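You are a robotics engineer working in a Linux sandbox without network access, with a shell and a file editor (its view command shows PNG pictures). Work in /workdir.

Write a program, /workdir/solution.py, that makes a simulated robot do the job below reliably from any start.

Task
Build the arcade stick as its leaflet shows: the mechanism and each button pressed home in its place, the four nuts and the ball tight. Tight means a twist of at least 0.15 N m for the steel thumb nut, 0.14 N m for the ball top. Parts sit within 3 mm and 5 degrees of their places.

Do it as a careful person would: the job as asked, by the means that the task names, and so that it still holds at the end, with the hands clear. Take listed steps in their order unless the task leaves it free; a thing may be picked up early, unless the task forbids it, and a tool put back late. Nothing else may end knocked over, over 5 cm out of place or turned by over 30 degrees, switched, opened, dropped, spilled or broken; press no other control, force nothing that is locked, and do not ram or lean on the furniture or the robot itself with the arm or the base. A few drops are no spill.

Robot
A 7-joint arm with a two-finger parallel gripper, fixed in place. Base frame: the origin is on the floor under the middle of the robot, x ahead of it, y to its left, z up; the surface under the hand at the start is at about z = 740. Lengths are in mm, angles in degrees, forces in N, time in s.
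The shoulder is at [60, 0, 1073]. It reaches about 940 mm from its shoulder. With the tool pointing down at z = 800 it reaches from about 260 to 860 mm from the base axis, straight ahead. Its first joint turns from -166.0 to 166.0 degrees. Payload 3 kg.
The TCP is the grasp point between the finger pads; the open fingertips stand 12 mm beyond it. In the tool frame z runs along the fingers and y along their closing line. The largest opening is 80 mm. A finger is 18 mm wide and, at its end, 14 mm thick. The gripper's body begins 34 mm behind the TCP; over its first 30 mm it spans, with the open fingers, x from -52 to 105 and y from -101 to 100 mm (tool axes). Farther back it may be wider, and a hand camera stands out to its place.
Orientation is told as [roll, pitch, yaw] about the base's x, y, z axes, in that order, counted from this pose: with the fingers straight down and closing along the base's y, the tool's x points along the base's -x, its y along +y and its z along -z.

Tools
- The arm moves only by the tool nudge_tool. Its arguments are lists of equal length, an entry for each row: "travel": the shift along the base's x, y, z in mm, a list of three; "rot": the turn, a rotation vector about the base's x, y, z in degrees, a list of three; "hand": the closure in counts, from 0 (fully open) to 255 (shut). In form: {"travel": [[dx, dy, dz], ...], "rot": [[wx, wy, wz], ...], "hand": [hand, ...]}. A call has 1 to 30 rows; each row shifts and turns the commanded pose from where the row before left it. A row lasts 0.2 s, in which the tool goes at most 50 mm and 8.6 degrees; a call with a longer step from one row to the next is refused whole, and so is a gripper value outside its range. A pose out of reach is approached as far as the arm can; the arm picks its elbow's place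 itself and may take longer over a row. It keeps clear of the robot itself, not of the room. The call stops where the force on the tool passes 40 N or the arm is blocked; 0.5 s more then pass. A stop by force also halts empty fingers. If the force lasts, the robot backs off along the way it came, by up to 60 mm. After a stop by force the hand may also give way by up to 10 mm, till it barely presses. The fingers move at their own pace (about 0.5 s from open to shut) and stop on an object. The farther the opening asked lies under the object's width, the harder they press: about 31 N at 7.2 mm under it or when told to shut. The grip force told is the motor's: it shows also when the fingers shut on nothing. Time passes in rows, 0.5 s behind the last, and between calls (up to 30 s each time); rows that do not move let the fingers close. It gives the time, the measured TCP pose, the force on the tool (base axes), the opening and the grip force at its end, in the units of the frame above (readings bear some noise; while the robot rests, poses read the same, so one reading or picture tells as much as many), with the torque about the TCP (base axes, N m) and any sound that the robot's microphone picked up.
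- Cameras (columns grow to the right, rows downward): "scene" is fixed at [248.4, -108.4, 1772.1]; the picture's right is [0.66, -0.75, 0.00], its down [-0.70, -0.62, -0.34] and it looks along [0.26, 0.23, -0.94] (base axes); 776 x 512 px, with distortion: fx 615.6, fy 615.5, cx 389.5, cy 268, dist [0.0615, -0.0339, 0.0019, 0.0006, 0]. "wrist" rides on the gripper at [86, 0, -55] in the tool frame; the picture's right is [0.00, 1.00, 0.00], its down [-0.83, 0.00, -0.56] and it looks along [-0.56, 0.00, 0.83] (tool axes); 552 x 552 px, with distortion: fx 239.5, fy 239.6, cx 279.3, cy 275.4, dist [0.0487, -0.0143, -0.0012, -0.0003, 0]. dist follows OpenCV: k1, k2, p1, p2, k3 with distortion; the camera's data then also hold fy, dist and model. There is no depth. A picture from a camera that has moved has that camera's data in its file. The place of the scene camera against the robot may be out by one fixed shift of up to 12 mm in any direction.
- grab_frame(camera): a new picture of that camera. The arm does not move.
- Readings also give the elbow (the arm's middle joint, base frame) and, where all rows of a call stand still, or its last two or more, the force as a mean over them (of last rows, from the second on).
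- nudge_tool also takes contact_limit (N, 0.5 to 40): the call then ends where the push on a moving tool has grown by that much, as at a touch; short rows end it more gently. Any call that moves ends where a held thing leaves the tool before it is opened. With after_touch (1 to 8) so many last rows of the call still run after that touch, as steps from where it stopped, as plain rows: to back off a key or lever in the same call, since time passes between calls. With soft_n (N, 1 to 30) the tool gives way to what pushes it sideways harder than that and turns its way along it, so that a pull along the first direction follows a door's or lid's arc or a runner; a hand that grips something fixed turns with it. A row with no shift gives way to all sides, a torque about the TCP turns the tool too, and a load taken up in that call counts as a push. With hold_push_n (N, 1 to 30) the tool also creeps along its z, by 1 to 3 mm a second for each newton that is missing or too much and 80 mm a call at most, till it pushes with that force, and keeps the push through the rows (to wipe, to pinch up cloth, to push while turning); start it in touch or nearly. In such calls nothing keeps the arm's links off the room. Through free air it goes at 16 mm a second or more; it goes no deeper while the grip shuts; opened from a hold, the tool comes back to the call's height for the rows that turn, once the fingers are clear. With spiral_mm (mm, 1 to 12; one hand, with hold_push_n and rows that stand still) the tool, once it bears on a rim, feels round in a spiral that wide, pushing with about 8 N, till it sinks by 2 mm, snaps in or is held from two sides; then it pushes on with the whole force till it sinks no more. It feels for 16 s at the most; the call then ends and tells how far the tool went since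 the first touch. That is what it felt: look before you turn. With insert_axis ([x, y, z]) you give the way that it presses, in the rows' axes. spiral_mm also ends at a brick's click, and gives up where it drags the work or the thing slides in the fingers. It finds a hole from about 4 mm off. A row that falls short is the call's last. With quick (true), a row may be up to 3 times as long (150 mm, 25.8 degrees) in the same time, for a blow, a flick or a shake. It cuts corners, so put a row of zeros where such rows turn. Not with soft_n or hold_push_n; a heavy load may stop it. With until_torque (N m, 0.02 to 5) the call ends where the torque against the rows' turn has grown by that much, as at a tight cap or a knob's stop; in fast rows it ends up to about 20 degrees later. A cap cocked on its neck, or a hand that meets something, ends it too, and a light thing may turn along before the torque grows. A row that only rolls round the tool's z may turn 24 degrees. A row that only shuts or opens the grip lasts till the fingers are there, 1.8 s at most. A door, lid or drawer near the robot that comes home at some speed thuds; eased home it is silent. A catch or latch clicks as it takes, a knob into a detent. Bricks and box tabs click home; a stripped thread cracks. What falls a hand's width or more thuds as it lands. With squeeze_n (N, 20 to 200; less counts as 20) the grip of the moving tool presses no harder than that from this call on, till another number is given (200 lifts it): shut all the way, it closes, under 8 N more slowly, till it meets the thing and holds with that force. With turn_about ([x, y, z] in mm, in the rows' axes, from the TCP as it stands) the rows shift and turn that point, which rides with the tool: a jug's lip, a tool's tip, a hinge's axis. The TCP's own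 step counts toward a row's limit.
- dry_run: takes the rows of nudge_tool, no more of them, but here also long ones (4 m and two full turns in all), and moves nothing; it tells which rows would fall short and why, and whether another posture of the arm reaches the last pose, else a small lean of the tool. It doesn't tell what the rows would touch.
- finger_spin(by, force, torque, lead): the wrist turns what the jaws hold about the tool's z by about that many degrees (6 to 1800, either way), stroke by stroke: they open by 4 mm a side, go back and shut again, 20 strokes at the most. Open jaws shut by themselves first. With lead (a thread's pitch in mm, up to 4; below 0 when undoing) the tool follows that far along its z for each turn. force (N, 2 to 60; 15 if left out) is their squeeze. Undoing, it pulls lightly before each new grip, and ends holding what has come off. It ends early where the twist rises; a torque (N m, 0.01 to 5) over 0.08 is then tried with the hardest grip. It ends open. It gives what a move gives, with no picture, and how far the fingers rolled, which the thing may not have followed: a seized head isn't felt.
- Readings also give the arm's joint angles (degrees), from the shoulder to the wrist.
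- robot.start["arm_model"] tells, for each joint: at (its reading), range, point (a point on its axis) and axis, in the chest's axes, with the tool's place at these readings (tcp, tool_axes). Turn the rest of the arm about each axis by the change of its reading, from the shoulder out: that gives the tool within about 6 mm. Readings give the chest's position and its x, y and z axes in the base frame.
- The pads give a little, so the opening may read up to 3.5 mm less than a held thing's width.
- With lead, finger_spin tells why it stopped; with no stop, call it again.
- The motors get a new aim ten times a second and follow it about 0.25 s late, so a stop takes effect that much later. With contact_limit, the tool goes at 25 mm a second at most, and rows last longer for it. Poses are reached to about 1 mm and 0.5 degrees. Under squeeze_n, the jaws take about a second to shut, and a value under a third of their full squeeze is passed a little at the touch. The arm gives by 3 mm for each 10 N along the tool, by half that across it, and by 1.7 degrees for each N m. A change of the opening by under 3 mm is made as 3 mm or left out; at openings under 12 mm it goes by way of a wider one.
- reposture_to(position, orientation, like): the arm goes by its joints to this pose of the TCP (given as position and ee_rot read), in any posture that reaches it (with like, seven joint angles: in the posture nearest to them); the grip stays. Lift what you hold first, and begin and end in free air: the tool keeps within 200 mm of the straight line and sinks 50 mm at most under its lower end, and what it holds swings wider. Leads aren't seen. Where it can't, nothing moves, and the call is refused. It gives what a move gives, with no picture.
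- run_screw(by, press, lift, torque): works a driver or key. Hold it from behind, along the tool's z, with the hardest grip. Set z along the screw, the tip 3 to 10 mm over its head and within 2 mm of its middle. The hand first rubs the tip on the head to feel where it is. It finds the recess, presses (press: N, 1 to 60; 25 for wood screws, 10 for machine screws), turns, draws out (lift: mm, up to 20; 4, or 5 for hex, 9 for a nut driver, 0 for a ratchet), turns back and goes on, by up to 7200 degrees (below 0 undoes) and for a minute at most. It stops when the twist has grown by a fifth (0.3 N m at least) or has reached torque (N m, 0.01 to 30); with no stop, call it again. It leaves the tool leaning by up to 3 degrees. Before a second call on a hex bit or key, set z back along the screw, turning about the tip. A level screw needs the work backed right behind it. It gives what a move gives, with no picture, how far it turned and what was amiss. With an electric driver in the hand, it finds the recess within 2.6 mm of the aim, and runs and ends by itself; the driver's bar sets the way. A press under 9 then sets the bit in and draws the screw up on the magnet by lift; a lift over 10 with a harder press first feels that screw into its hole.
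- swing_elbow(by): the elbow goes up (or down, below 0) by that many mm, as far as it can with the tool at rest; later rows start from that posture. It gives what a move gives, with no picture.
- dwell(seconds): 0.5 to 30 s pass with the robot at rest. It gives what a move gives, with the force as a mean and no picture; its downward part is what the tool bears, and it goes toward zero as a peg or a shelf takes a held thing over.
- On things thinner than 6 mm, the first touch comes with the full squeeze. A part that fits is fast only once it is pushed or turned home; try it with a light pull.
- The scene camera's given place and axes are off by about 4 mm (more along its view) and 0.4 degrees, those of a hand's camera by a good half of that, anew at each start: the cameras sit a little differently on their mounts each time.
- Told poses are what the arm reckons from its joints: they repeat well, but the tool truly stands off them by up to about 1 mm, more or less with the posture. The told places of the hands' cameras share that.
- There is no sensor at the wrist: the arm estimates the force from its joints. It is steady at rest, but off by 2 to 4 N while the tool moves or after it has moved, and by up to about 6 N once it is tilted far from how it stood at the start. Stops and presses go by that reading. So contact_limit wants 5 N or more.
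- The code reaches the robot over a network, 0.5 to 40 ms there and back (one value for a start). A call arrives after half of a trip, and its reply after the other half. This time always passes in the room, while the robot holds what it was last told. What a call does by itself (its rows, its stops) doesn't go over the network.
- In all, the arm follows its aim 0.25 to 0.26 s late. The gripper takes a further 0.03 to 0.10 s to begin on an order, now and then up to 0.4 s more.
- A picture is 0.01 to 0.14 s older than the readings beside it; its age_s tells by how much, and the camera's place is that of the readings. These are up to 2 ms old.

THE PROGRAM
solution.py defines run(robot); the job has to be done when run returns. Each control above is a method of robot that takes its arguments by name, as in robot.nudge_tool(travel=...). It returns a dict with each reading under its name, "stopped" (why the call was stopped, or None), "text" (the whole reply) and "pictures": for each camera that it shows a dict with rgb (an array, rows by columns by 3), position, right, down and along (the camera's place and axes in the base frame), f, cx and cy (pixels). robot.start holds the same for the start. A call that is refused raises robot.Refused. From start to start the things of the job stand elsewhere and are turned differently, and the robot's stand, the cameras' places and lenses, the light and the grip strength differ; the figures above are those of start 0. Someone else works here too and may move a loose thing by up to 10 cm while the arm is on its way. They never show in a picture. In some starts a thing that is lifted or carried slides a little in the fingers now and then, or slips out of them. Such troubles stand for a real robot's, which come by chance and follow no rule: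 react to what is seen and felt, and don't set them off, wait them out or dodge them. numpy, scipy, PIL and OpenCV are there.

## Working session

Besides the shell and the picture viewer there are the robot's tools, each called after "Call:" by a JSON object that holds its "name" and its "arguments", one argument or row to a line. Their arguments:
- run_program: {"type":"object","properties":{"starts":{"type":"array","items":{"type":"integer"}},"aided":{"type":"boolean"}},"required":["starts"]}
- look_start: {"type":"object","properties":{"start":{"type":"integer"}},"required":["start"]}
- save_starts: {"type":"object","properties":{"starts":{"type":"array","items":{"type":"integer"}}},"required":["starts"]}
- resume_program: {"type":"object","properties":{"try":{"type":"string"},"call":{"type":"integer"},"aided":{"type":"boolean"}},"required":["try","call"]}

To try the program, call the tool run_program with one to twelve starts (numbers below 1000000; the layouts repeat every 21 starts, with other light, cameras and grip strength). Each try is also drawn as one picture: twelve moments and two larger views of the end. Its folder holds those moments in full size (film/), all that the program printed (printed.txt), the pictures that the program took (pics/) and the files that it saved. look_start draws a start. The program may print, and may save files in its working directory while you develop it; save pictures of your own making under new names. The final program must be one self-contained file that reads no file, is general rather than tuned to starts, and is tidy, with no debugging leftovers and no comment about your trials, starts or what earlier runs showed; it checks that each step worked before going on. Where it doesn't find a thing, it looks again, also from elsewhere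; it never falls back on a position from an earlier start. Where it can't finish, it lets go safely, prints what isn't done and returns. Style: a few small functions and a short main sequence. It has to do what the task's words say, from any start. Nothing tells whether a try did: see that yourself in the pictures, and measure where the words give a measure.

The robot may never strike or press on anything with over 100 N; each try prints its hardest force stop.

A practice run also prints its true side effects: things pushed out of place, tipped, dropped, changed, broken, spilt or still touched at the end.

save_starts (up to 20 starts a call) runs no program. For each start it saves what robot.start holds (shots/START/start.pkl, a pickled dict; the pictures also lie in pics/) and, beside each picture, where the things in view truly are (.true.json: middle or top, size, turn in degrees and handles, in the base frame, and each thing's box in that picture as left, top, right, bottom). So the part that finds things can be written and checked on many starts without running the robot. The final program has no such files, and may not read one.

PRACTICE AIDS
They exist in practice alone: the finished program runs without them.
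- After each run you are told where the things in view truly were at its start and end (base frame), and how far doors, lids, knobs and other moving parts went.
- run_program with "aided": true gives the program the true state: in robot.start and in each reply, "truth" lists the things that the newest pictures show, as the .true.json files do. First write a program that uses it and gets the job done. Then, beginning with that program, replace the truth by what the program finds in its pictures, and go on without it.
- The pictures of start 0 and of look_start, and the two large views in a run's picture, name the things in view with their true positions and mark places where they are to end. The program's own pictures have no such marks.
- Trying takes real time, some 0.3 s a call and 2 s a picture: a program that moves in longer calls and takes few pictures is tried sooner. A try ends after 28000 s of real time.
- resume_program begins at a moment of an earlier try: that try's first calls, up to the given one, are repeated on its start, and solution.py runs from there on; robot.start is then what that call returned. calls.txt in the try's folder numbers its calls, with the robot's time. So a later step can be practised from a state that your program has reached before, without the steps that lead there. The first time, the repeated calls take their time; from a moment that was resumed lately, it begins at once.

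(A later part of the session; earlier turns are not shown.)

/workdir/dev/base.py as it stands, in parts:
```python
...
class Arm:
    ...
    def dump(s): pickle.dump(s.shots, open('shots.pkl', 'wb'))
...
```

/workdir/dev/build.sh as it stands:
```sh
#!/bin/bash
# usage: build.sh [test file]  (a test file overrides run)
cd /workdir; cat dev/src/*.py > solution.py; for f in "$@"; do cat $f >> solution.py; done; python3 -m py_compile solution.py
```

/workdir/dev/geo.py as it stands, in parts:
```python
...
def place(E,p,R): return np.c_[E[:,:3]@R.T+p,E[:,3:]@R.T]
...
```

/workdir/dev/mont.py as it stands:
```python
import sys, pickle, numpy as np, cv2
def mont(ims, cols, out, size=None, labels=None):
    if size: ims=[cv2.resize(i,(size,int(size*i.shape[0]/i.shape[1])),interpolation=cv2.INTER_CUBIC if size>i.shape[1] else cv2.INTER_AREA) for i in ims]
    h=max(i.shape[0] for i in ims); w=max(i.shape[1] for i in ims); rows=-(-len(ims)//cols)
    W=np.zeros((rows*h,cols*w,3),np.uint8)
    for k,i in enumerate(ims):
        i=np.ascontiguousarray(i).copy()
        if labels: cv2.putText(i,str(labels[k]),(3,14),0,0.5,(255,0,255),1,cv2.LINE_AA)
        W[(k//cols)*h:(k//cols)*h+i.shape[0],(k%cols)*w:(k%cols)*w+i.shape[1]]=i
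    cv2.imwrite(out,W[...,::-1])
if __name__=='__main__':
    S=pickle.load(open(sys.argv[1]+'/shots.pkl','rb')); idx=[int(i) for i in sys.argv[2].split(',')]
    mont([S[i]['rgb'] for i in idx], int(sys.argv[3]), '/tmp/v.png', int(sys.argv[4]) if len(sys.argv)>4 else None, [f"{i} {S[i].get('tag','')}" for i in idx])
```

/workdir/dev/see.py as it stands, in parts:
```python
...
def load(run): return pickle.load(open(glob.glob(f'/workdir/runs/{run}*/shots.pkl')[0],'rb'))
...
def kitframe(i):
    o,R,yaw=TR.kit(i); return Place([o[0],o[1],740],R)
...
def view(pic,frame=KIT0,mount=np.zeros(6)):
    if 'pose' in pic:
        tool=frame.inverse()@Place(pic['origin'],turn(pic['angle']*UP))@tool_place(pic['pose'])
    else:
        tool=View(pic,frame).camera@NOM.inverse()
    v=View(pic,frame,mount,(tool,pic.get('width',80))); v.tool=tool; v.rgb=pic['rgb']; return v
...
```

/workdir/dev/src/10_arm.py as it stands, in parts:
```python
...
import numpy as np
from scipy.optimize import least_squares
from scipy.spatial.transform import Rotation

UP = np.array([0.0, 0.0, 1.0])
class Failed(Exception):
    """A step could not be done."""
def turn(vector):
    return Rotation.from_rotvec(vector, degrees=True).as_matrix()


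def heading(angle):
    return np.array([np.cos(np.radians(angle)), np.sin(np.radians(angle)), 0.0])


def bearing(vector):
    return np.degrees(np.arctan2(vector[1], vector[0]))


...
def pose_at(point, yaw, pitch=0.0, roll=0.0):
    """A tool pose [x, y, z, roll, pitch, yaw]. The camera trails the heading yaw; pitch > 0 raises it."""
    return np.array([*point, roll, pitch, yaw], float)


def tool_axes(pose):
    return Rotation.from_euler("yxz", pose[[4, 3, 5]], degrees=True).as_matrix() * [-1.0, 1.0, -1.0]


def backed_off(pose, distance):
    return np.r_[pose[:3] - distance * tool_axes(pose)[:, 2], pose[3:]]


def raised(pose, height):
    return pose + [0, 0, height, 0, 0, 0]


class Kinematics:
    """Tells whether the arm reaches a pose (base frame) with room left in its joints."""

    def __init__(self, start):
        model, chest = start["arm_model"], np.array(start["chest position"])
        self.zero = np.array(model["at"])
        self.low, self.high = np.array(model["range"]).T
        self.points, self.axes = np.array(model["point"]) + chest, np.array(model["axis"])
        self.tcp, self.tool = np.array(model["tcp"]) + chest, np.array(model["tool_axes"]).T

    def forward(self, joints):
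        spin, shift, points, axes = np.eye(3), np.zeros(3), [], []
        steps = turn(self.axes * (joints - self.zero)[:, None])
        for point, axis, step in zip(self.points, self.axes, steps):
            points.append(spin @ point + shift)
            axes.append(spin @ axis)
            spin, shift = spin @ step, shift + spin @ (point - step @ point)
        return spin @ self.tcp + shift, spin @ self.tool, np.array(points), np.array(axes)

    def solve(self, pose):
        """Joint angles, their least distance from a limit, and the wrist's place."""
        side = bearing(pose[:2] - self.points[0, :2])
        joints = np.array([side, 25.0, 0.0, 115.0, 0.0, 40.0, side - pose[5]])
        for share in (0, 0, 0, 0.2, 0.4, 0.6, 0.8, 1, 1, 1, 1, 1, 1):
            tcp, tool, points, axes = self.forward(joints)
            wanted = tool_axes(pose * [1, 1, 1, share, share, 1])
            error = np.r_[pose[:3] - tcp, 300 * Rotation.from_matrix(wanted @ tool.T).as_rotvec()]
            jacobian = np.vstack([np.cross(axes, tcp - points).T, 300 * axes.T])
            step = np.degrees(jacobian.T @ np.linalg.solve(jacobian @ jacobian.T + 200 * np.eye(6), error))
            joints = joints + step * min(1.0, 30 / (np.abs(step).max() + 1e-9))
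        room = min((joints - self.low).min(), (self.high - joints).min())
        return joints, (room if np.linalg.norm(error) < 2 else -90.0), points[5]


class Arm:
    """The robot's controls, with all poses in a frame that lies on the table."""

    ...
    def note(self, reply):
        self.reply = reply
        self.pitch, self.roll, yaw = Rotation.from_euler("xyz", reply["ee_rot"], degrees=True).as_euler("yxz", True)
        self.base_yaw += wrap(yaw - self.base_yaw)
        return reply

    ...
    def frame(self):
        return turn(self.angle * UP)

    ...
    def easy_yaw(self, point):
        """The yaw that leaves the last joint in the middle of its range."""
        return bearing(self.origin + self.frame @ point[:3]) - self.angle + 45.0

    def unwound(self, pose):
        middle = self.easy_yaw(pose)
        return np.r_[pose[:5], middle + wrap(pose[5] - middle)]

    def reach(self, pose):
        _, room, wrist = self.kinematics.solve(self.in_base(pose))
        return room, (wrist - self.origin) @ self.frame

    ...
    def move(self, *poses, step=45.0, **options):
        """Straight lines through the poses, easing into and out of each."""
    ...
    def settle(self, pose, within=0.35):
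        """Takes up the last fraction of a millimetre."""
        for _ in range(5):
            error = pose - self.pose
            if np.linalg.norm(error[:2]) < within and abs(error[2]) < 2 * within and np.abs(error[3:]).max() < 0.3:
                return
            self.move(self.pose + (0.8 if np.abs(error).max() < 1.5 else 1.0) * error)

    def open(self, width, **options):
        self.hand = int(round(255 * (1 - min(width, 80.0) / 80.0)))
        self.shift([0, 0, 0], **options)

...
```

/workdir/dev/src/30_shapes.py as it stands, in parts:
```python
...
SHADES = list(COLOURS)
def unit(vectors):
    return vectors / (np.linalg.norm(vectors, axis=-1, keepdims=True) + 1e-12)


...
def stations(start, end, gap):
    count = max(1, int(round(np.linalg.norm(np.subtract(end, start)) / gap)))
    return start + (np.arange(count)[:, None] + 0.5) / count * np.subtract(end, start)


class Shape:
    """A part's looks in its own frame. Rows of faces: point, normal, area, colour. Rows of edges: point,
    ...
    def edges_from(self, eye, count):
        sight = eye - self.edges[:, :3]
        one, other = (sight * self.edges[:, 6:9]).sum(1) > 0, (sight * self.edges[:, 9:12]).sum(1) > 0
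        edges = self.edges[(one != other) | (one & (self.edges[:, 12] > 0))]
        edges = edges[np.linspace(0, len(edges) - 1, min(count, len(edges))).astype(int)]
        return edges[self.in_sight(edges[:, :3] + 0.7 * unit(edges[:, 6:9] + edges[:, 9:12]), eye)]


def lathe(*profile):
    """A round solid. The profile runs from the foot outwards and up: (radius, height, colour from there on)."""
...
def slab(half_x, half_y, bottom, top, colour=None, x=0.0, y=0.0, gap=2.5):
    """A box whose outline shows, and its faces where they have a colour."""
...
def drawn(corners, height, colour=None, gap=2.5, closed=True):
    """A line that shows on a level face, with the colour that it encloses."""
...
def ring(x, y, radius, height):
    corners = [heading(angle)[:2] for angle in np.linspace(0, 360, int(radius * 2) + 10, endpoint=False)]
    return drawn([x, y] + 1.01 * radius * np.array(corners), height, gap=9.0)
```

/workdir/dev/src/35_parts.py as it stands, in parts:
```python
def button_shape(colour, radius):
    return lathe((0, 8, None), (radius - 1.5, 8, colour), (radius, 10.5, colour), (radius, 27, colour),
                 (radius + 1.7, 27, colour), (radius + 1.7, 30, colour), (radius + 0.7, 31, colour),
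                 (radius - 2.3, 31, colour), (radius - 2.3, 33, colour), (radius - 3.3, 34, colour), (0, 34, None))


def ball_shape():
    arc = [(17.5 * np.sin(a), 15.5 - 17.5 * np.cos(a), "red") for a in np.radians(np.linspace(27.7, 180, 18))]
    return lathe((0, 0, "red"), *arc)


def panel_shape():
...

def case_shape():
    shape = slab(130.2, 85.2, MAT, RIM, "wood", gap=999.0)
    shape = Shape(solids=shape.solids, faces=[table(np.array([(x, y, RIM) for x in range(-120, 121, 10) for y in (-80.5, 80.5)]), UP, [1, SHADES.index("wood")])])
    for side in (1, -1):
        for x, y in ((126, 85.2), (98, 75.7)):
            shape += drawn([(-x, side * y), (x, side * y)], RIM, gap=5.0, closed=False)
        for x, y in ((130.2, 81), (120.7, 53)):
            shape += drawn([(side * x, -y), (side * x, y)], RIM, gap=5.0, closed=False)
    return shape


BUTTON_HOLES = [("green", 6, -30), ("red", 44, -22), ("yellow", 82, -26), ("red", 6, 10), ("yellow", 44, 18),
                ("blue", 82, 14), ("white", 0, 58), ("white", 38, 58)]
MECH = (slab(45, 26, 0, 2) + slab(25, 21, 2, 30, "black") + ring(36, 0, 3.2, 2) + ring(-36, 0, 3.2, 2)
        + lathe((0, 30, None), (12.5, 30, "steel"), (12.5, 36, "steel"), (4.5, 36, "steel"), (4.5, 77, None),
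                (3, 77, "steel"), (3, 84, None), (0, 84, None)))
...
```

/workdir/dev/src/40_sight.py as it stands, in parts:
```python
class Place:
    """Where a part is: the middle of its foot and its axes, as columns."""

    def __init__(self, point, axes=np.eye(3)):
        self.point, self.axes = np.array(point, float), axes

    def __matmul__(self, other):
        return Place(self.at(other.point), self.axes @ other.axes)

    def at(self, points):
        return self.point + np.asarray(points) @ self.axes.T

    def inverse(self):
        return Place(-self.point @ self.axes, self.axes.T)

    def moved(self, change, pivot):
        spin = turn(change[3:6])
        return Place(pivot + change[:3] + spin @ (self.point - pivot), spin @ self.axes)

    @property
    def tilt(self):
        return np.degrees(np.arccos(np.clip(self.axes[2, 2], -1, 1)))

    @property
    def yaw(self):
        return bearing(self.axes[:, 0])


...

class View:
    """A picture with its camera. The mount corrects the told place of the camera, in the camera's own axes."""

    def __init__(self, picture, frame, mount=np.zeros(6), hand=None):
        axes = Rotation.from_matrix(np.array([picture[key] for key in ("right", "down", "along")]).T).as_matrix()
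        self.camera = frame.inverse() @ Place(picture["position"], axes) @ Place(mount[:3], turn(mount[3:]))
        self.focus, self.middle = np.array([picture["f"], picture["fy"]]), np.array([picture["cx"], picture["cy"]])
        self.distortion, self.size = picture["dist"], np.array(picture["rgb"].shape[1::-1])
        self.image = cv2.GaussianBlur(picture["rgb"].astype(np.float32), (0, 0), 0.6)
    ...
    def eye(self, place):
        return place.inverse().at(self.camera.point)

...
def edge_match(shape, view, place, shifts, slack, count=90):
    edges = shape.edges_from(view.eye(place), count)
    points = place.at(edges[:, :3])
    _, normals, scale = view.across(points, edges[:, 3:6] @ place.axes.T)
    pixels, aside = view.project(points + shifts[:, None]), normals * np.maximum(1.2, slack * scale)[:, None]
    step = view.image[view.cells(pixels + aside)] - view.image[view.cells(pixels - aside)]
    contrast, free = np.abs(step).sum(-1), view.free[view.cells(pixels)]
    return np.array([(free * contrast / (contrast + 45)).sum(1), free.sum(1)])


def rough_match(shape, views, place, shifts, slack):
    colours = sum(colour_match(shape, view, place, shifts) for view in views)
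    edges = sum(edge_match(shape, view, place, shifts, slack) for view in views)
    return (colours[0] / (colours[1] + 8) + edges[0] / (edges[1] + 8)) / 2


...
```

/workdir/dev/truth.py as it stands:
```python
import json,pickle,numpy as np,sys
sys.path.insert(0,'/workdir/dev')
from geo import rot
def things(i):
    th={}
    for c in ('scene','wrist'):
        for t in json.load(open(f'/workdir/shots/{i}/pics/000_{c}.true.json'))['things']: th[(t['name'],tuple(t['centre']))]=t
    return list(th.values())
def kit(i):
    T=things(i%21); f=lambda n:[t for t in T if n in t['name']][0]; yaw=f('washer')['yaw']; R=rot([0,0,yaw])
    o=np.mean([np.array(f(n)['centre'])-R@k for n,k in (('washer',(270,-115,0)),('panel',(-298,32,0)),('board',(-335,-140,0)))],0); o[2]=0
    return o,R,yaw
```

View /tmp/v.png

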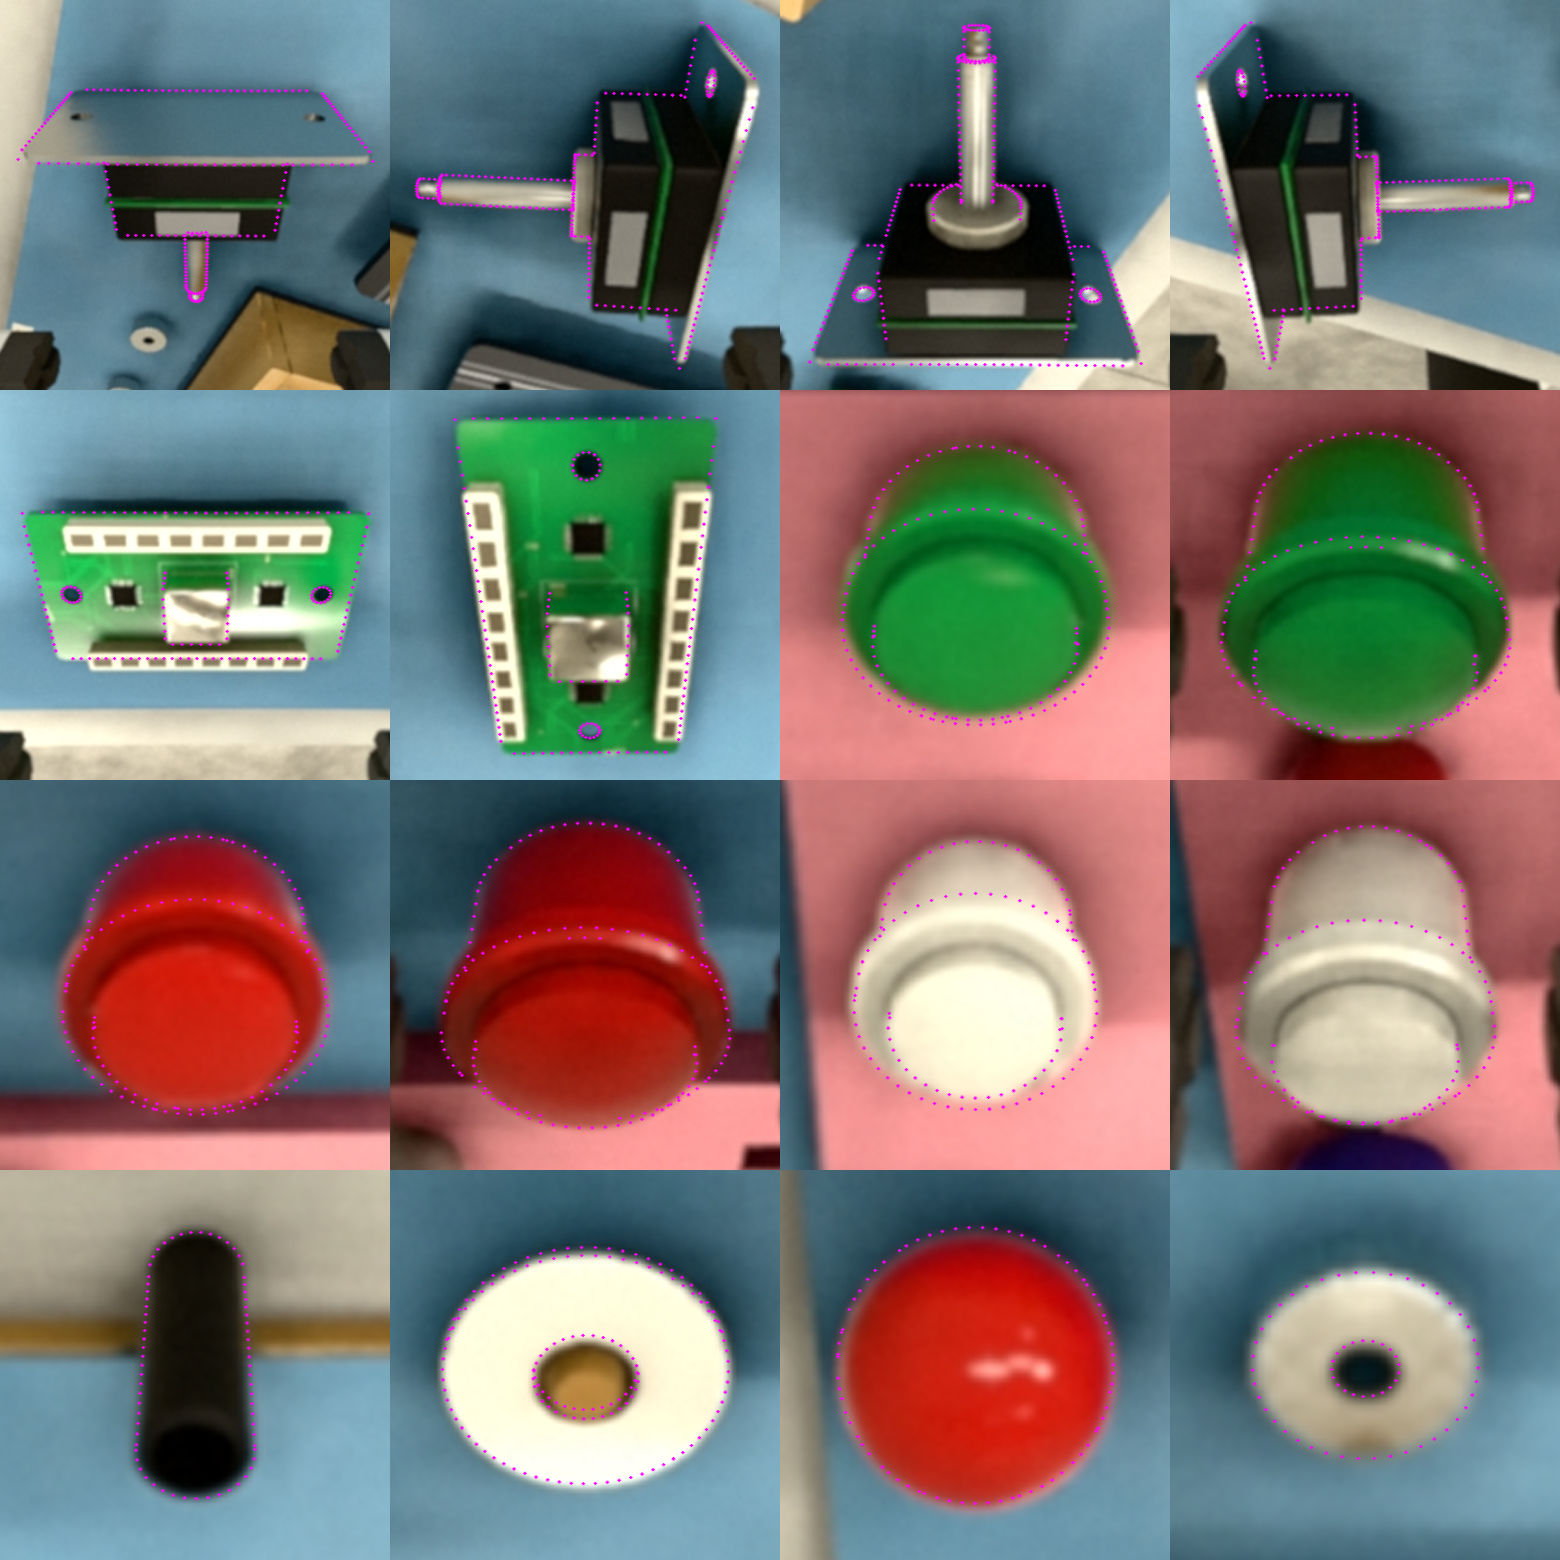

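```bash
cd /workdir && python3 - <<'E'
import re
s=open('dev/src/10_arm.py').read()
s=s.replace('''def backed_off(pose, distance):
    return np.r_[pose[:3] - distance * tool_axes(pose)[:, 2], pose[3:]]


def raised(pose, height):
    return pose + [0, 0, height, 0, 0, 0]
''','''def raised(pose, height):
    return pose + [0, 0, height, 0, 0, 0]


class Place:
    """A frame: its origin and its axes, as columns. A part's origin is the middle of its foot."""

    def __init__(self, point, axes=np.eye(3)):
        self.point, self.axes = np.array(point, float), axes

    def __matmul__(self, other):
        return Place(self.at(other.point), self.axes @ other.axes)

    def at(self, points):
        return self.point + np.asarray(points) @ self.axes.T

    def inverse(self):
        return Place(-self.point @ self.axes, self.axes.T)

    def moved(self, change, pivot):
        spin = turn(change[3:6])
        return Place(pivot + change[:3] + spin @ (self.point - pivot), spin @ self.axes)

    def tilted_to(self, tilt, pivot):
        """The frame turned about a level line through the pivot till it has this tilt."""
        hinge = heading(bearing(self.axes[:, 2]) + 90)
        return self.moved(np.r_[0, 0, 0, (tilt - self.tilt) * hinge], pivot)

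    @property
    def tilt(self):
        return np.degrees(np.arccos(np.clip(self.axes[2, 2], -1, 1)))

    @property
    def yaw(self):
        return bearing(self.axes[:, 0])


def tool_place(pose):
    return Place(pose[:3], tool_axes(pose))


def tool_pose(place):
    pitch, roll, yaw = Rotation.from_matrix(place.axes * [-1.0, 1.0, -1.0]).as_euler("yxz", degrees=True)
    return pose_at(place.point, yaw, pitch, roll)
''')
s=s.replace('''    @property
    def pose(self):''','''    @property
    def table(self):
        return Place(self.origin, self.frame)

    @property
    def pose(self):''')
s=s.replace("from scipy.optimize import least_squares\n","")
open('dev/src/10_arm.py','w').write(s)
s=open('dev/src/40_sight.py').read()
s="\n\n"+s[s.index('class View:'):]
s=s.replace('''    return (colours[0] / (colours[1] + 8) + edges[0] / (edges[1] + 8)) / 2
''','''    return (colours[0] / (colours[1] + 15) + edges[0] / (edges[1] + 15)) / 2


def search(shape, views, places, span, step, keep=1):
    """Slides each of the places over a level grid; gives those that match best, each at its best spot."""
    line = np.arange(-span, span + 0.1, step)
    shifts = np.array([(x, y, 0.0) for x in line for y in line if np.hypot(x, y) <= 1.1 * span])
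    matches = np.array([rough_match(shape, views, place, shifts, 0.6 * step) for place in places])
    return [Place(places[i].point + shifts[matches[i].argmax()], places[i].axes) for i in np.argsort(-matches.max(1))[:keep]]
''')
s=s.replace('''    edges = shape.edges_from(view.eye(place), count)
    points = place.at(edges[:, :3])
    _, normals''','''    edges = shape.edges_from(view.eye(place), count)
    points = place.at(edges[:, :3])
    _, normals''')
open('dev/src/40_sight.py','w').write(s)
E
cat > dev/src/20_room.py <<'E'


# Heights above the table and places in the kit's frame: origin under the middle of the case,
# x along the case to the right, y towards the leaflet.
MAT, FLOOR, RIM, TOP = 10.7, 19.5, 63.0, 67.0
STUDS = [(-116, -71), (116, -71), (116, 71), (-116, 71)]
STICK = (-70, -4)
BUTTON_HOLES = [("green", 6, -30), ("red", 44, -22), ("yellow", 82, -26), ("red", 6, 10), ("yellow", 44, 18),
                ("blue", 82, 14), ("white", 0, 58), ("white", 38, 58)]


def box_points(low, high, gap=9.0):
    grids = [np.linspace(a, b, max(2, int(np.ceil((b - a) / gap)) + 1)) for a, b in zip(low, high)]
    points = np.stack(np.meshgrid(*grids), -1).reshape(-1, 3)
    return points[((points == low) | (points == high)).any(1)]


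HAND = np.vstack([
    box_points((-20, -102, -60), (20, 102, -34), 13), box_points((-22, -102, -100), (22, 102, -70), 22),
    box_points((-52, -46, -90), (-31, 46, -55), 16), box_points((-48, -48, -200), (48, 48, -105), 24),
    box_points((-13, -13, -26), (13, 13, 0), 13) @ turn([0, 34, 0]) + [87, 0, -56]])


def finger_points(width):
    one = np.vstack([box_points((-9, 0, -8), (9, 14, 12), 7), box_points((-10, 8, -22), (10, 22, -8), 10),
                     box_points((-10, 10, -34), (10, 27, -22), 10)]) + [0, width / 2, 0]
    return np.vstack([one, one * [1, -1, 1]])


def block(x, y, half_x, half_y, top, angle=0.0, radius=0.0):
    """An obstacle that stands on the table: a rectangle grown by a radius."""
    return np.array([x, y, half_x, half_y, top, angle, radius], float)


def post(x, y, radius, top):
    return block(x, y, 0, 0, top, radius=radius)


GROUND = [block(0, 0, 3000, 3000, 0), block(-2.5, -35, 433, 165, MAT), block(291, 20, 116, 55, 21),
          block(0, 0, 130, 85, FLOOR)]
FIXTURES = [*[block(0, y, 130, 5, RIM) for y in (-80.5, 80.5)], *[block(x, 0, 5, 85, RIM) for x in (-125.5, 125.5)],
            *[block(x, y, 13, 13, RIM) for x, y in STUDS], *[post(x, y, 3, 74) for x, y in STUDS],
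            post(-70, -40, 3, 30), post(-70, 32, 3, 30), post(14, 0, 6, 33), post(82, 0, 6, 33),
            post(200, -115, 4, 26), post(270, -115, 9, 23), post(270, -115, 5, 32), post(345, -115, 3, 19),
            block(-203, 32, 12, 80, 35), block(-393, 32, 12, 80, 35), block(-335, -140, 30, 20, 23)]


def beside(points, blocks):
    """For each block and point: how far the point is outside the block's ground plan."""
    x, y, half_x, half_y, _, angle, radius = np.array(blocks).T[:, :, None]
    dx, dy, c, s = points[:, 0] - x, points[:, 1] - y, np.cos(np.radians(angle)), np.sin(np.radians(angle))
    u, v = np.abs(c * dx + s * dy) - half_x, np.abs(c * dy - s * dx) - half_y
    return np.hypot(np.maximum(u, 0), np.maximum(v, 0)) + np.minimum(np.maximum(u, v), 0) - radius


def gaps(points, blocks):
    """Each point's distance from the nearest obstacle, the leaflet included."""
    aside, above = beside(points, blocks), points[:, 2] - np.array(blocks)[:, 4:5]
    distance = np.hypot(np.maximum(aside, 0), np.maximum(above, 0)) + np.minimum(np.maximum(aside, above), 0)
    leaflet = np.maximum.reduce([np.abs(points[:, 0]) - 255, points[:, 2] - 310,
                                 0.91 * (154 - points[:, 1]) + 0.41 * points[:, 2]])
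    return np.minimum(distance.min(0), leaflet)
E
python3 - <<'E'
s=open('/workdir/dev/src/35_parts.py').read()
a=s.index('BUTTON_HOLES = ['); b=s.index('MECH = ')
s=s[:a]+s[b:]
a=s.index('def case_shape'); b=s.index('MECH = ')
s=s[:a]+'''def case_shape():
    shape = patch(0, 0, 60, 30, FLOOR, "dark", 15)
    for side in (1, -1):
        shape += patch(0, side * 80.5, 125, 1, RIM, "wood", 5) + patch(side * 125.5, 0, 1, 80, RIM, "wood", 5)
        for x, y in ((126, 85.2), (98, 75.7)):
            shape += drawn([(-x, side * y), (x, side * y)], RIM, gap=5.0, closed=False)
        for x, y in ((130.2, 81), (120.7, 53)):
            shape += drawn([(side * x, -y), (side * x, y)], RIM, gap=5.0, closed=False)
    return shape


KIT = (patch(0, -150, 420, 40, MAT, "mat", 25) + patch(290, 105, 130, 20, MAT, "mat", 25)
       + patch(291, 20, 110, 50, 21, "pink", 15) + patch(-298, 32, 125, 85, 39, "dark", 30)
       + patch(0, -80, 125, 1, RIM, "wood", 12) + patch(0, 80, 125, 1, RIM, "wood", 12))
'''+s[b:]
open('/workdir/dev/src/35_parts.py','w').write(s)
s=open('/workdir/dev/src/30_shapes.py').read()
s+='''

def patch(x, y, half_x, half_y, height, colour, gap):
    """A level face of one colour."""
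    grid = stations([-half_x, 0, 0], [half_x, 0, 0], gap)[:, None] + stations([0, -half_y, 0], [0, half_y, 0], gap)
    return Shape([table(grid.reshape(-1, 3) + [x, y, height], UP, [10.0, SHADES.index(colour)])])
'''
open('/workdir/dev/src/30_shapes.py','w').write(s)
E
cat > /tmp/a.py <<'E'
exec(open('/workdir/dev/see.py').read())
T0=Place([0,0,740])
for i in range(40):
    s=pickle.load(open(f'shots/{i}/start.pkl','rb')); t=time.time()
    V=[View(s['pictures']['scene'],T0)]
    p,=search(KIT,V,[Place([250,0,0],turn(a*UP)) for a in range(0,360,8)],800,32)
    p,=search(KIT,V,[Place(p.point,turn((p.yaw+a)*UP)) for a in np.arange(-8,8.1,1)],48,6)
    k=kitframe(i); e=k.inverse()@T0@p
    print(i,e.point[:2],round(e.yaw,1),(2*rough_match(KIT,V,p,np.zeros((1,3)),1)).round(2),round(time.time()-t,1),end=' | ' if i%2==0 else '\n')
E
python3 /tmp/a.py
```

```text
0 [10.  5.] 1.0 [0.78] 1.0 | 1 [-19.41  -1.5 ] 1.0 [0.72] 0.8
2 [ 8. -1.] 0.0 [0.73] 0.9 | 3 [28.44  8.16] 2.0 [0.72] 0.8
4 [-1.97  7.46] -1.0 [0.78] 0.8 | 5 [-24.83  -5.51] -1.0 [0.79] 0.9
6 [-7.63 -1.97] -3.0 [0.63] 0.8 | 7 [41.63 -1.27] -0.0 [0.74] 0.9
8 [10.29 -5.74] -1.0 [0.79] 0.8 | 9 [-5.74 16.88] 3.0 [0.78] 0.9
10 [-8.  1.] 2.0 [0.68] 0.9 | 11 [ 2.74 -4.8 ] 3.0 [0.73] 0.9
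12 [-20.59   7.22] -1.0 [0.76] 0.9 | 13 [16. -1.] 2.0 [0.73] 0.9
14 [14.06 -1.97] 2.0 [0.68] 0.8 | 15 [-28.  -9.] 2.0 [0.75] 0.8
16 [ 3.45 -9.28] 2.0 [0.74] 0.7 | 17 [2.27 7.93] 1.0 [0.78] 0.9
18 [ -2.68 -14.46] 1.0 [0.72] 0.8 | 19 [18.  3.] 2.0 [0.73] 0.9
20 [ 4.39 -1.74] 3.0 [0.76] 0.8 | 21 [-20.  -3.] 1.0 [0.7] 0.9
22 [11.7  12.64] 3.0 [0.69] 0.9 | 23 [-16.  -7.] 1.0 [0.75] 0.8
24 [11.46 -0.32] 2.0 [0.73] 0.9 | 25 [2.27 3.21] -2.0 [0.71] 0.9
26 [  3.45 -13.99] 2.0 [0.78] 0.9 | 27 [-18.94   3.68] 2.0 [0.72] 0.9
28 [-12.11  -9.75] -0.0 [0.79] 0.9 | 29 [-2.44 -1.5 ] 2.0 [0.74] 0.9
30 [-0.08  2.74] 1.0 [0.73] 0.9 | 31 [ 6. -5.] 2.0 [0.72] 1.0
32 [12.64 -6.22] 1.0 [0.72] 0.9 | 33 [ 4.87 -1.27] 2.0 [0.71] 0.9
34 [-34. -15.] 1.0 [0.72] 0.9 | 35 [-7.16  2.27] -0.0 [0.73] 0.9
36 [-10.  -9.] 1.0 [0.79] 0.9 | 37 [ 3.45 -0.79] 1.0 [0.82] 1.0
38 [13.59 10.76] 2.0 [0.75] 0.9 | 39 [31.26 -0.32] -0.0 [0.73] 0.9
```

```bash
cd /workdir && python3 - <<'E'
import sys; sys.path.insert(0,'dev')
import truth as TR, numpy as np
mx=0
for i in range(21):
    o,R,yaw=TR.kit(i)
    for t in TR.things(i):
        r=np.hypot(*t['centre'][:2])
        if r>770 or r<330: print(i,t['name'],round(r),((np.array(t['centre'])-o)@R).round())
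        if t['tilt']>3 and 'mech' not in t['name']: print('   tilt',i,t['name'],t['tilt'],((np.array(t['centre'])-o)@R).round(),t.get('size'))
E
python3 dev/mont.py runs/005_start5 1,2,3 3 520; cp /tmp/v.png /tmp/v1.png; python3 - <<'E'
import cv2,pickle,sys
sys.path.insert(0,'/workdir/dev')
from mont import mont
ims=[]
for r in (5,4,3,19):
    S=pickle.load(open(f'/workdir/runs/005_start{r}/shots.pkl','rb'))
    ims+=[S[i]['rgb'][140:340,180:380] for i in (1,2,3)]
mont(ims,6,'/tmp/v.png',260)
E
```

```text
0 control panel 774 [-298.   32.  777.]
1 control panel 815 [-298.   32.  777.]
1 arcade button 780 [292. 135. 768.]
2 control panel 845 [-298.   32.  777.]
2 ball top 778 [407. 120. 767.]
3 control panel 856 [-298.   32.  777.]
3 ball top 870 [497. 121. 756.]
   tilt 3 ball top 180 [497. 121. 756.] [35.0, 35.0, 33.0]
3 arcade button 779 [168.  94. 768.]
4 control panel 851 [-298.   32.  777.]
4 arcade button 770 [325.  -8. 770.]
4 arcade button 897 [310. 130. 768.]
4 arcade button 855 [388.  58. 770.]
4 arcade button 815 [260.  58. 770.]
4 arcade button 796 [504. -67. 757.]
   tilt 4 arcade button 180 [504. -67. 757.] [33.0, 33.0, 34.0]
   tilt 5 arcade button 84 [315. -60. 766.] [33.0, 33.0, 34.0]
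6 control panel 806 [-298.   32.  777.]
6 ball top 890 [359. 156. 757.]
   tilt 6 ball top 8 [359. 156. 757.] [35.0, 35.0, 33.0]
6 arcade button 810 [-41. 118. 768.]
6 arcade button 808 [388.  58. 770.]
8 control panel 815 [-298.   32.  777.]
8 arcade button 792 [342. 138. 768.]
9 control panel 787 [-298.   32.  777.]
9 arcade button 786 [-81. 124. 768.]
10 control panel 830 [-298.   32.  777.]
10 arcade button 815 [229. 123. 768.]
10 arcade button 790 [388.  58. 770.]
11 control panel 830 [-298.   32.  777.]
11 shaft sleeve 851 [408. 116. 771.]
11 arcade button 912 [310. 207. 757.]
   tilt 11 arcade button 180 [310. 207. 757.] [33.0, 33.0, 34.0]
11 arcade button 790 [388.  58. 770.]
12 arcade button 840 [409. 134. 768.]
13 control panel 774 [-298.   32.  777.]
14 control panel 830 [-298.   32.  777.]
14 arcade button 811 [150. 125. 768.]
15 control panel 806 [-298.   32.  777.]
16 shaft sleeve 780 [461.  90. 746.]
   tilt 16 shaft sleeve 90 [461.  90. 746.] [13.0, 13.0, 40.0]
17 control panel 806 [-298.   32.  777.]
17 arcade button 829 [-62. 133. 768.]
17 arcade button 808 [388.  58. 770.]
17 arcade button 775 [506. -44. 757.]
   tilt 17 arcade button 180 [506. -44. 757.] [33.0, 33.0, 34.0]
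18 control panel 856 [-298.   32.  777.]
18 arcade button 805 [158. 121. 768.]
18 arcade button 775 [388.  58. 770.]
19 control panel 774 [-298.   32.  777.]
   tilt 19 ball top 77 [494. -24. 757.] [35.0, 35.0, 33.0]
20 control panel 856 [-298.   32.  777.]
20 shaft sleeve 841 [401. 123. 771.]
20 arcade button 814 [331. 113. 768.]
20 arcade button 775 [388.  58. 770.]
   tilt 20 arcade button 82 [253. -58. 766.] [33.0, 33.0, 34.0]
```

View /tmp/v.png

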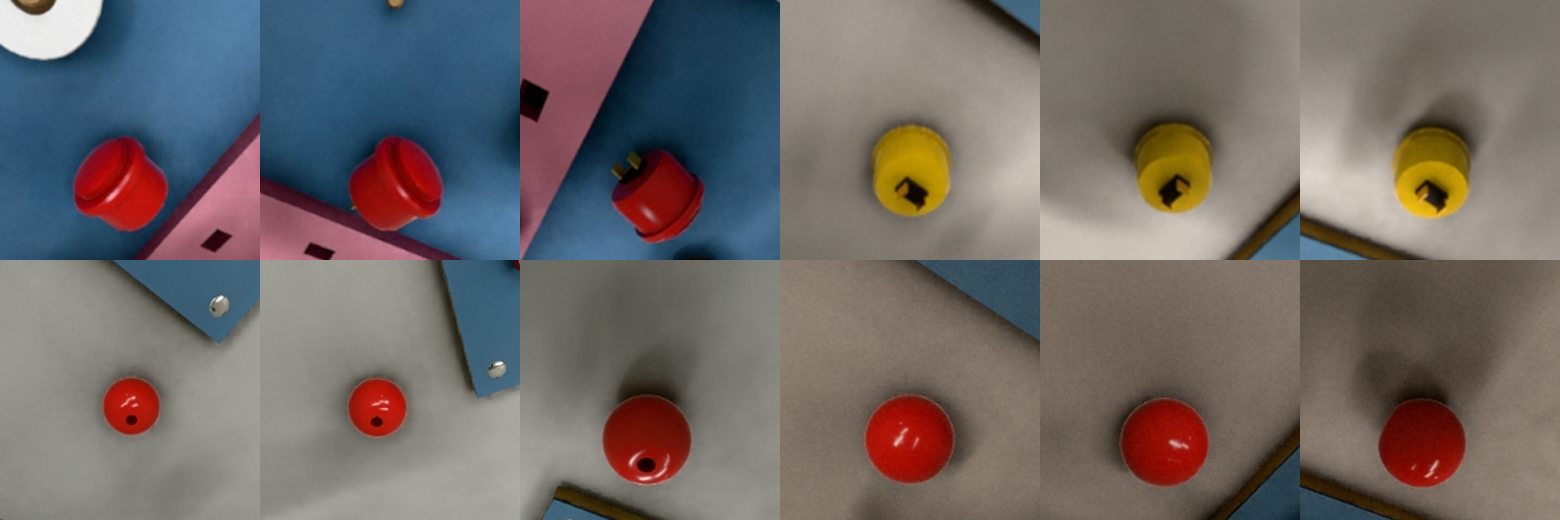

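```bash
cd /workdir
python3 - <<'E'
s=open('/workdir/dev/src/35_parts.py').read()
s=s[:s.index('MECH = ')]+'''CASE = case_shape()


def attitudes(tilt, step, spin=0.0, sweep=360):
    """The axes of a part at this tilt, all the way round."""
    return [turn(angle * UP) @ turn([0, tilt, 0]) @ turn(spin * UP) for angle in range(0, sweep, step)]


@dataclass(eq=False)
class Part:
    name: str
    colour: str
    shape: Shape
    grip: tuple             # where the TCP takes it from above
    width: float            # what the fingers hold there
    lying: float = 90.0     # its tilt when it lies on its side
    waist: float = None     # the height on its axis at which it is taken when it doesn't stand
    perch: float = None     # the height of the stand on which it comes
    yaws: tuple = None      # the tool's yaws that suit it; any, for a round part
    rests: list = None      # the attitudes in which it can lie
    reversible: bool = False
    spare: float = 12.0     # how much wider the fingers open

    def __post_init__(self):
        self.body = np.vstack([self.shape.edges[::len(self.shape.edges) // 150 + 1, :3], [0, 0, 0]])
        self.height, self.radius = self.body[:, 2].max(), np.hypot(*self.body[:, :2].T).max()
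        self.middle = np.array([0, 0, self.height / 2])
        if self.rests is None:
            self.rests = [np.eye(3)] + (attitudes(90, 15, sweep=180) if self.reversible else
                                        [turn([180, 0, 0])] + attitudes(self.lying, 20))

    def resting(self, axes, point, height):
        foot = point - axes @ self.middle
        return Place([*foot[:2], height - (self.body @ axes[2]).min()], axes)

    def blocks(self, place):
        """The obstacles that it makes: its upper part, and all of it up to there."""
        points = place.at(self.body)
        top, result = points[:, 2].max(), []
        split = top - 0.5 * np.ptp(points[:, 2])
        for layer, height in ((points[points[:, 2] >= split], top), (points, split)):
            (x, y), sides, angle = cv2.minAreaRect(np.float32(layer[:, :2]))
            radius = min(sides) / 2 * (0.1 if self.yaws else max(0.3, abs(place.axes[2, 2])))
            result.append(block(x, y, sides[0] / 2 - radius, sides[1] / 2 - radius, height, angle, radius))
        return result


MECHANISM = Part(
    "joystick mechanism", "black",
    slab(45, 26, 0, 2) + slab(25, 21, 2, 30, "black") + ring(36, 0, 3.2, 2) + ring(-36, 0, 3.2, 2)
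    + lathe((0, 30, None), (12.5, 30, "steel"), (12.5, 36, "steel"), (4.5, 36, "steel"), (4.5, 77, None),
            (3, 77, "steel"), (3, 84, None), (0, 84, None)),
    (0, 0, 62), 9, lying=94, waist=57, yaws=(0, 90, 180, 270), spare=20,
    rests=attitudes(0, 10, sweep=180) + attitudes(94, 10, spin=90) + attitudes(116, 15))
BOARD = Part(
    "encoder board", "green",
    slab(42, 23, 0, 1.6, "green") + slab(8, 8, 1.6, 13, "steel") + ring(34, 0, 2.6, 1.6) + ring(-34, 0, 2.6, 1.6),
    (0, 0, 16.5), 16, perch=23, yaws=(90, 270), rests=attitudes(0, 6, sweep=180))
PANEL = Part("control panel", "dark", panel_shape(), (6, -10, 6), 14.5, perch=35, yaws=(0, 180), rests=attitudes(0, 3))
NUT = Part("thumb nut", "steel", lathe((3, 0, None), (10, 0, None), (10, 11, "steel"), (3, 11, None), (3, 0, None)),
           (0, 0, 15), 20, waist=5.5, reversible=True)
BUTTONS = {colour: Part(colour + " button", colour, button_shape(colour, radius), (0, 0, 34), 2 * radius + 3.4,
                        lying=84, waist=25, perch=13)
           for colour, radius in (("red", 14.8), ("yellow", 14.8), ("green", 14.8), ("blue", 14.8), ("white", 11.8))}
SLEEVE = Part("shaft sleeve", "black", lathe((0, 0, "black"), (6.5, 0, "black"), (6.5, 40, "black"), (0, 40, None)),
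              (0, 0, 38), 13, waist=30, reversible=True)
WASHER = Part("dust washer", "white", lathe((7, 0, "white"), (19, 0, None), (19, 2, "white"), (7, 2, None), (7, 0, None)),
              (0, 0, 9), 38, perch=23, rests=[np.eye(3)], reversible=True)
BALL = Part("ball top", "red", ball_shape(), (0, 0, 18.5), 35, waist=15.5, rests=[np.eye(3)])

STEPS = [(MECHANISM, Place([*STICK, FLOOR - 1], turn(90 * UP))), (BOARD, Place([48, 0, 25])), (PANEL, Place([0, 0, RIM])),
         *[(NUT, Place([x, y, TOP])) for x, y in STUDS],
         *[(BUTTONS[colour], Place([x, y, TOP - 27])) for colour, x, y in BUTTON_HOLES],
         (SLEEVE, Place([*STICK, 55])), (WASHER, Place([*STICK, TOP])), (BALL, Place([*STICK, 96.5]))]
'''
open('/workdir/dev/src/35_parts.py','w').write(s)
s=open('/workdir/dev/src/10_arm.py').read()
s=s.replace("import cv2\n","from collections import Counter, namedtuple\nfrom dataclasses import dataclass\n\nimport cv2\n",1)
open('/workdir/dev/src/10_arm.py','w').write(s)
E
cat > dev/src/50_bench.py <<'E'


Thing = namedtuple("Thing", "part place")


class Bench:
    """The arm at the kit, with what it knows of the parts: loose, in the hand, built in, and still wanted."""

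    def __init__(self, robot):
        self.robot, self.arm, self.mount = robot, Arm(robot), np.zeros(6)
        self.loose, self.held, self.built, self.wanted = [], None, [], [part for part, _ in STEPS]

    def look(self, frame=Place([0, 0, 0])):
        reply = self.arm.note(self.robot.grab_frame(camera="wrist"))
        tool = frame.inverse() @ tool_place(self.arm.pose)
        return View(reply["pictures"]["wrist"], self.arm.table @ frame, self.mount, (tool, self.arm.width))

    def floors(self):
        return GROUND + [thing.part.blocks(thing.place)[0] for thing in self.built if thing.part is PANEL]

    def ground(self, points, margin=0.0):
        floors = np.array(self.floors())
        return np.where(beside(np.atleast_2d(points), floors) < margin, floors[:, 4:5], 0).max(0)

    def obstacles(self, without=None):
        things = [thing for thing in self.loose + self.built if thing is not without]
        return FIXTURES + [b for thing in things for b in thing.part.blocks(thing.place)]

    def clearance(self, pose, width, blocks, load=None):
        """The room that the hand, its fingers and its load have at this pose."""
        points = np.vstack([HAND, finger_points(width), *([load.place.at(load.part.body)] if load else [])])
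        return gaps(tool_place(pose).at(points), blocks).min()

    def reaches(self, pose):
        room, wrist = self.arm.reach(self.arm.unwound(pose))
        return room > 3 and gaps(wrist[None], GROUND + self.obstacles())[0] > 75

    def travel(self, goal):
        """Up, across and down to the goal, no higher than the things in the way demand."""
        arm, blocks = self.arm, GROUND + self.obstacles()
        start, goal = arm.pose, arm.unwound(goal)
        count = int(max(np.linalg.norm((goal - start)[:2]) / 15, np.abs(goal - start)[3:].max() / 8)) + 2
        for height in np.arange(min(start[2], goal[2]), 400, 10.0):
            ends = [raised(pose, max(0.0, height - pose[2])) for pose in (start, goal)]
            if all(self.clearance(pose, arm.width, blocks, self.held) > 12 for pose in np.linspace(*ends, count)):
                break
        if not arm.move(*ends, goal):
            raise Failed(f"the move was stopped: {arm.reply['stopped']}")
        arm.settle(goal)
        if np.linalg.norm((arm.pose - goal)[:3]) > 3 or np.abs(arm.pose - goal)[3:].max() > 2:
            raise Failed("a pose was out of reach")

    def viewpoint(self, point, yaw, height, pitch=0.0):
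        """A free pose above the point, drawn towards the robot where the arm is too short; None if there is none."""
        blocks, inward = GROUND + self.obstacles(), unit((self.arm.table.inverse().point - point) * [1, 1, 0])
        for pull in (0, 25, 50, 75, 100, 130):
            for rise in (0, 15, 30, 45, 60, 80):
                pose = pose_at(point + pull * inward + (height + rise) * UP, yaw, pitch)
                if self.clearance(pose, 80, blocks) > 12:
                    break
            if self.reaches(pose) and self.clearance(pose, 80, blocks) > 12:
                return pose
        return None

    def look_from(self, poses):
        views = []
        for pose in poses:
            if pose is not None:
                self.travel(pose)
                views.append(self.look())
        return views

    def look_round(self, point, height, without=None, turns=(0, 180), skew=0.0, pitch=0.0):
        """Pictures of a point from several sides, with as little as possible in the way."""
        blocks, options = self.obstacles(without), []
        middle = self.arm.easy_yaw(point) - 45 + skew
        for offset in (-90, -60, -120, -30, -150, 0):
            poses = [self.viewpoint(point, middle + offset + angle, height, pitch) for angle in turns]
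            lines = [stations(point, tool_place(pose).at([86, 0, -55]), 8.0) for pose in poses if pose is not None]
            options.append((sum(100 + min(12, gaps(line[2:], blocks).min()) for line in lines), poses))
            if options[-1][0] >= 112 * len(turns):
                break
        poses = [self.arm.unwound(pose) for pose in max(options, key=lambda option: option[0])[1] if pose is not None]
        poses.sort(key=lambda pose: pose[5] * np.sign(middle - self.arm.pose[5] + 1e-6))
        return self.look_from(poses)

    def lay_frame(self, place):
        self.arm.origin, self.arm.angle = self.arm.table.at(place.point * [1, 1, 0]), self.arm.angle + place.yaw


def glimpse_kit(bench):
    """Lays the frame roughly on the kit, as the scene camera shows it; moves the arm aside if that fails."""
    arm = bench.arm
    for swing in (0, -40, 80, -120):
        pose = arm.pose
        arm.move(*[np.r_[turn(angle * UP) @ pose[:3], pose[3:] + [0, 0, angle]] for angle in np.linspace(0, swing, 4)[1:]])
        views = [View(bench.robot.grab_frame(camera="scene")["pictures"]["scene"], arm.table), bench.look()]
        place, = search(KIT, views[:1], [Place([250, 0, 0], axes) for axes in attitudes(0, 8)], 800, 32)
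        place, = search(KIT, views, [Place(place.point, turn((place.yaw + a) * UP)) for a in range(-8, 9)], 48, 6)
        if rough_match(KIT, views, place, np.zeros((1, 3)), 1)[0] > 0.25:
            return bench.lay_frame(place)
    raise Failed("the kit is not to be seen")


def measure_kit(bench):
    """Lays the frame exactly on the case, and learns from the case's rim how the hand's camera sits."""
    for yaw in (90, 30, 150):
        views = bench.look_from([bench.viewpoint(np.zeros(3), yaw, 250)])
        place, = search(CASE, views, [Place([0, 0, 0], turn(angle * UP)) for angle in range(-8, 9)], 72, 4)
        place, match, _ = fit(CASE, views, place, (9, 9, 0, 0, 0, 3))
        if match > 0.5:
            bench.lay_frame(place)
            break
    else:
        raise Failed("the case is not to be seen")
    first = bench.arm.easy_yaw(np.zeros(3)) // 90 * 90 - 90
    views = bench.look_from([bench.viewpoint(np.zeros(3), first + 90 * i, (115, 190)[i % 2]) for i in range(4)])
    place, match, bench.mount = fit(CASE, views, Place([0, 0, 0]), (5, 5, 0, 0, 0, 2, 3, 3, 3, 0.5, 0.5, 0.5),
                                    (4.0, 3.0, 2.0, 1.2, 1.0, 1.0))
    if match < 0.5:
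        raise Failed("the case could not be measured")
    bench.lay_frame(place)
E
cat > dev/rec.py <<'E'


import pickle
class Recorder:
    """dev only: keeps every wrist picture with the state in which it was taken"""
    def __init__(self, robot):
        self._robot, self.start, self.Refused, self.tag, self.n, self.bench = robot, robot.start, robot.Refused, '', 0, None
    def __getattr__(self, name):
        call = getattr(self._robot, name)
        def run(**k):
            r = call(**k); self.n += 1
            if name == 'grab_frame' and k['camera'] == 'wrist' and self.bench:
                a = self.bench.arm; a.note(r); pic = dict(r['pictures']['wrist'])
                pic['rgb'] = cv2.imencode('.png', pic['rgb'])[1]
                pic.update(tag=self.tag, call=self.n, pose=a.pose, width=a.width, origin=a.origin, angle=a.angle, truth=r.get('truth'), mount=self.bench.mount)
                with open('shots.pkl', 'ab') as f: pickle.dump(pic, f)
            return r
        return run
np.set_printoptions(precision=2, suppress=True, linewidth=170)
def show(p): return f'{p.point} T{p.tilt:.1f} az{bearing(p.axes[:,2]):.0f} yaw{p.yaw:.2f}'
E
cat > /tmp/t.py <<'E'
def run(robot):
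    robot = Recorder(robot); b = robot.bench = Bench(robot)
    robot.tag = 'kit'; glimpse_kit(b); measure_kit(b)
    print(b.arm.origin, round(b.arm.angle, 2), b.mount)
    robot.tag = 'survey'
    b.look_from([b.viewpoint(np.array([x, 10., 0]), 90, 245, 22) for x in (-300, -100, 100, 290, 450)])
    seen = {}
    for s in [pickle.load(f) for f in [open('shots.pkl', 'rb')] for _ in range(robot.n) if f.peek()]:
        for t in s['truth']: seen[tuple(t['centre'])] = t
    T = [(t, b.arm.table.inverse().at(t['centre'])) for t in seen.values()]
    pickle.dump(T, open('truth.pkl', 'wb'))
    for t, p in T:
        part = [q for q in [MECHANISM, BOARD, PANEL, NUT, SLEEVE, WASHER, BALL, BUTTONS['red']] if q.name.split()[-1] in t['name']]
        if part: b.loose.append(Thing(part[0], Place(p - turn([0, t['tilt'], 0]) @ part[0].middle, turn([0, t['tilt'], 0]))))
    rng = np.random.default_rng(int(abs(robot.start['position'][0]) * 10))
    pick = [k for k, (t, p) in enumerate(T) if t['tilt'] > 3 or 'ball' in t['name']]
    pick += [k for k in rng.permutation(len(T)) if k not in pick and 'case' not in T[k][0]['name']][:3]
    for k in sorted(pick, key=lambda k: -T[k][1][0]):
        t, p = T[k]; robot.tag = f"close {k} {t['name']}"
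        me = min(b.loose, key=lambda th: np.linalg.norm(th.place.at(th.part.middle) - p))
        try: b.look_round(p, 150 if 'panel' in t['name'] else 80 if 'mech' in t['name'] else 65, me, (0, 90, 180, 270) if 'ball' in t['name'] else (0, 180))
        except Failed as e: print('failed', t['name'], p, e)
E
dev/build.sh dev/rec.py /tmp/t.py
```

```text
(no output)
```

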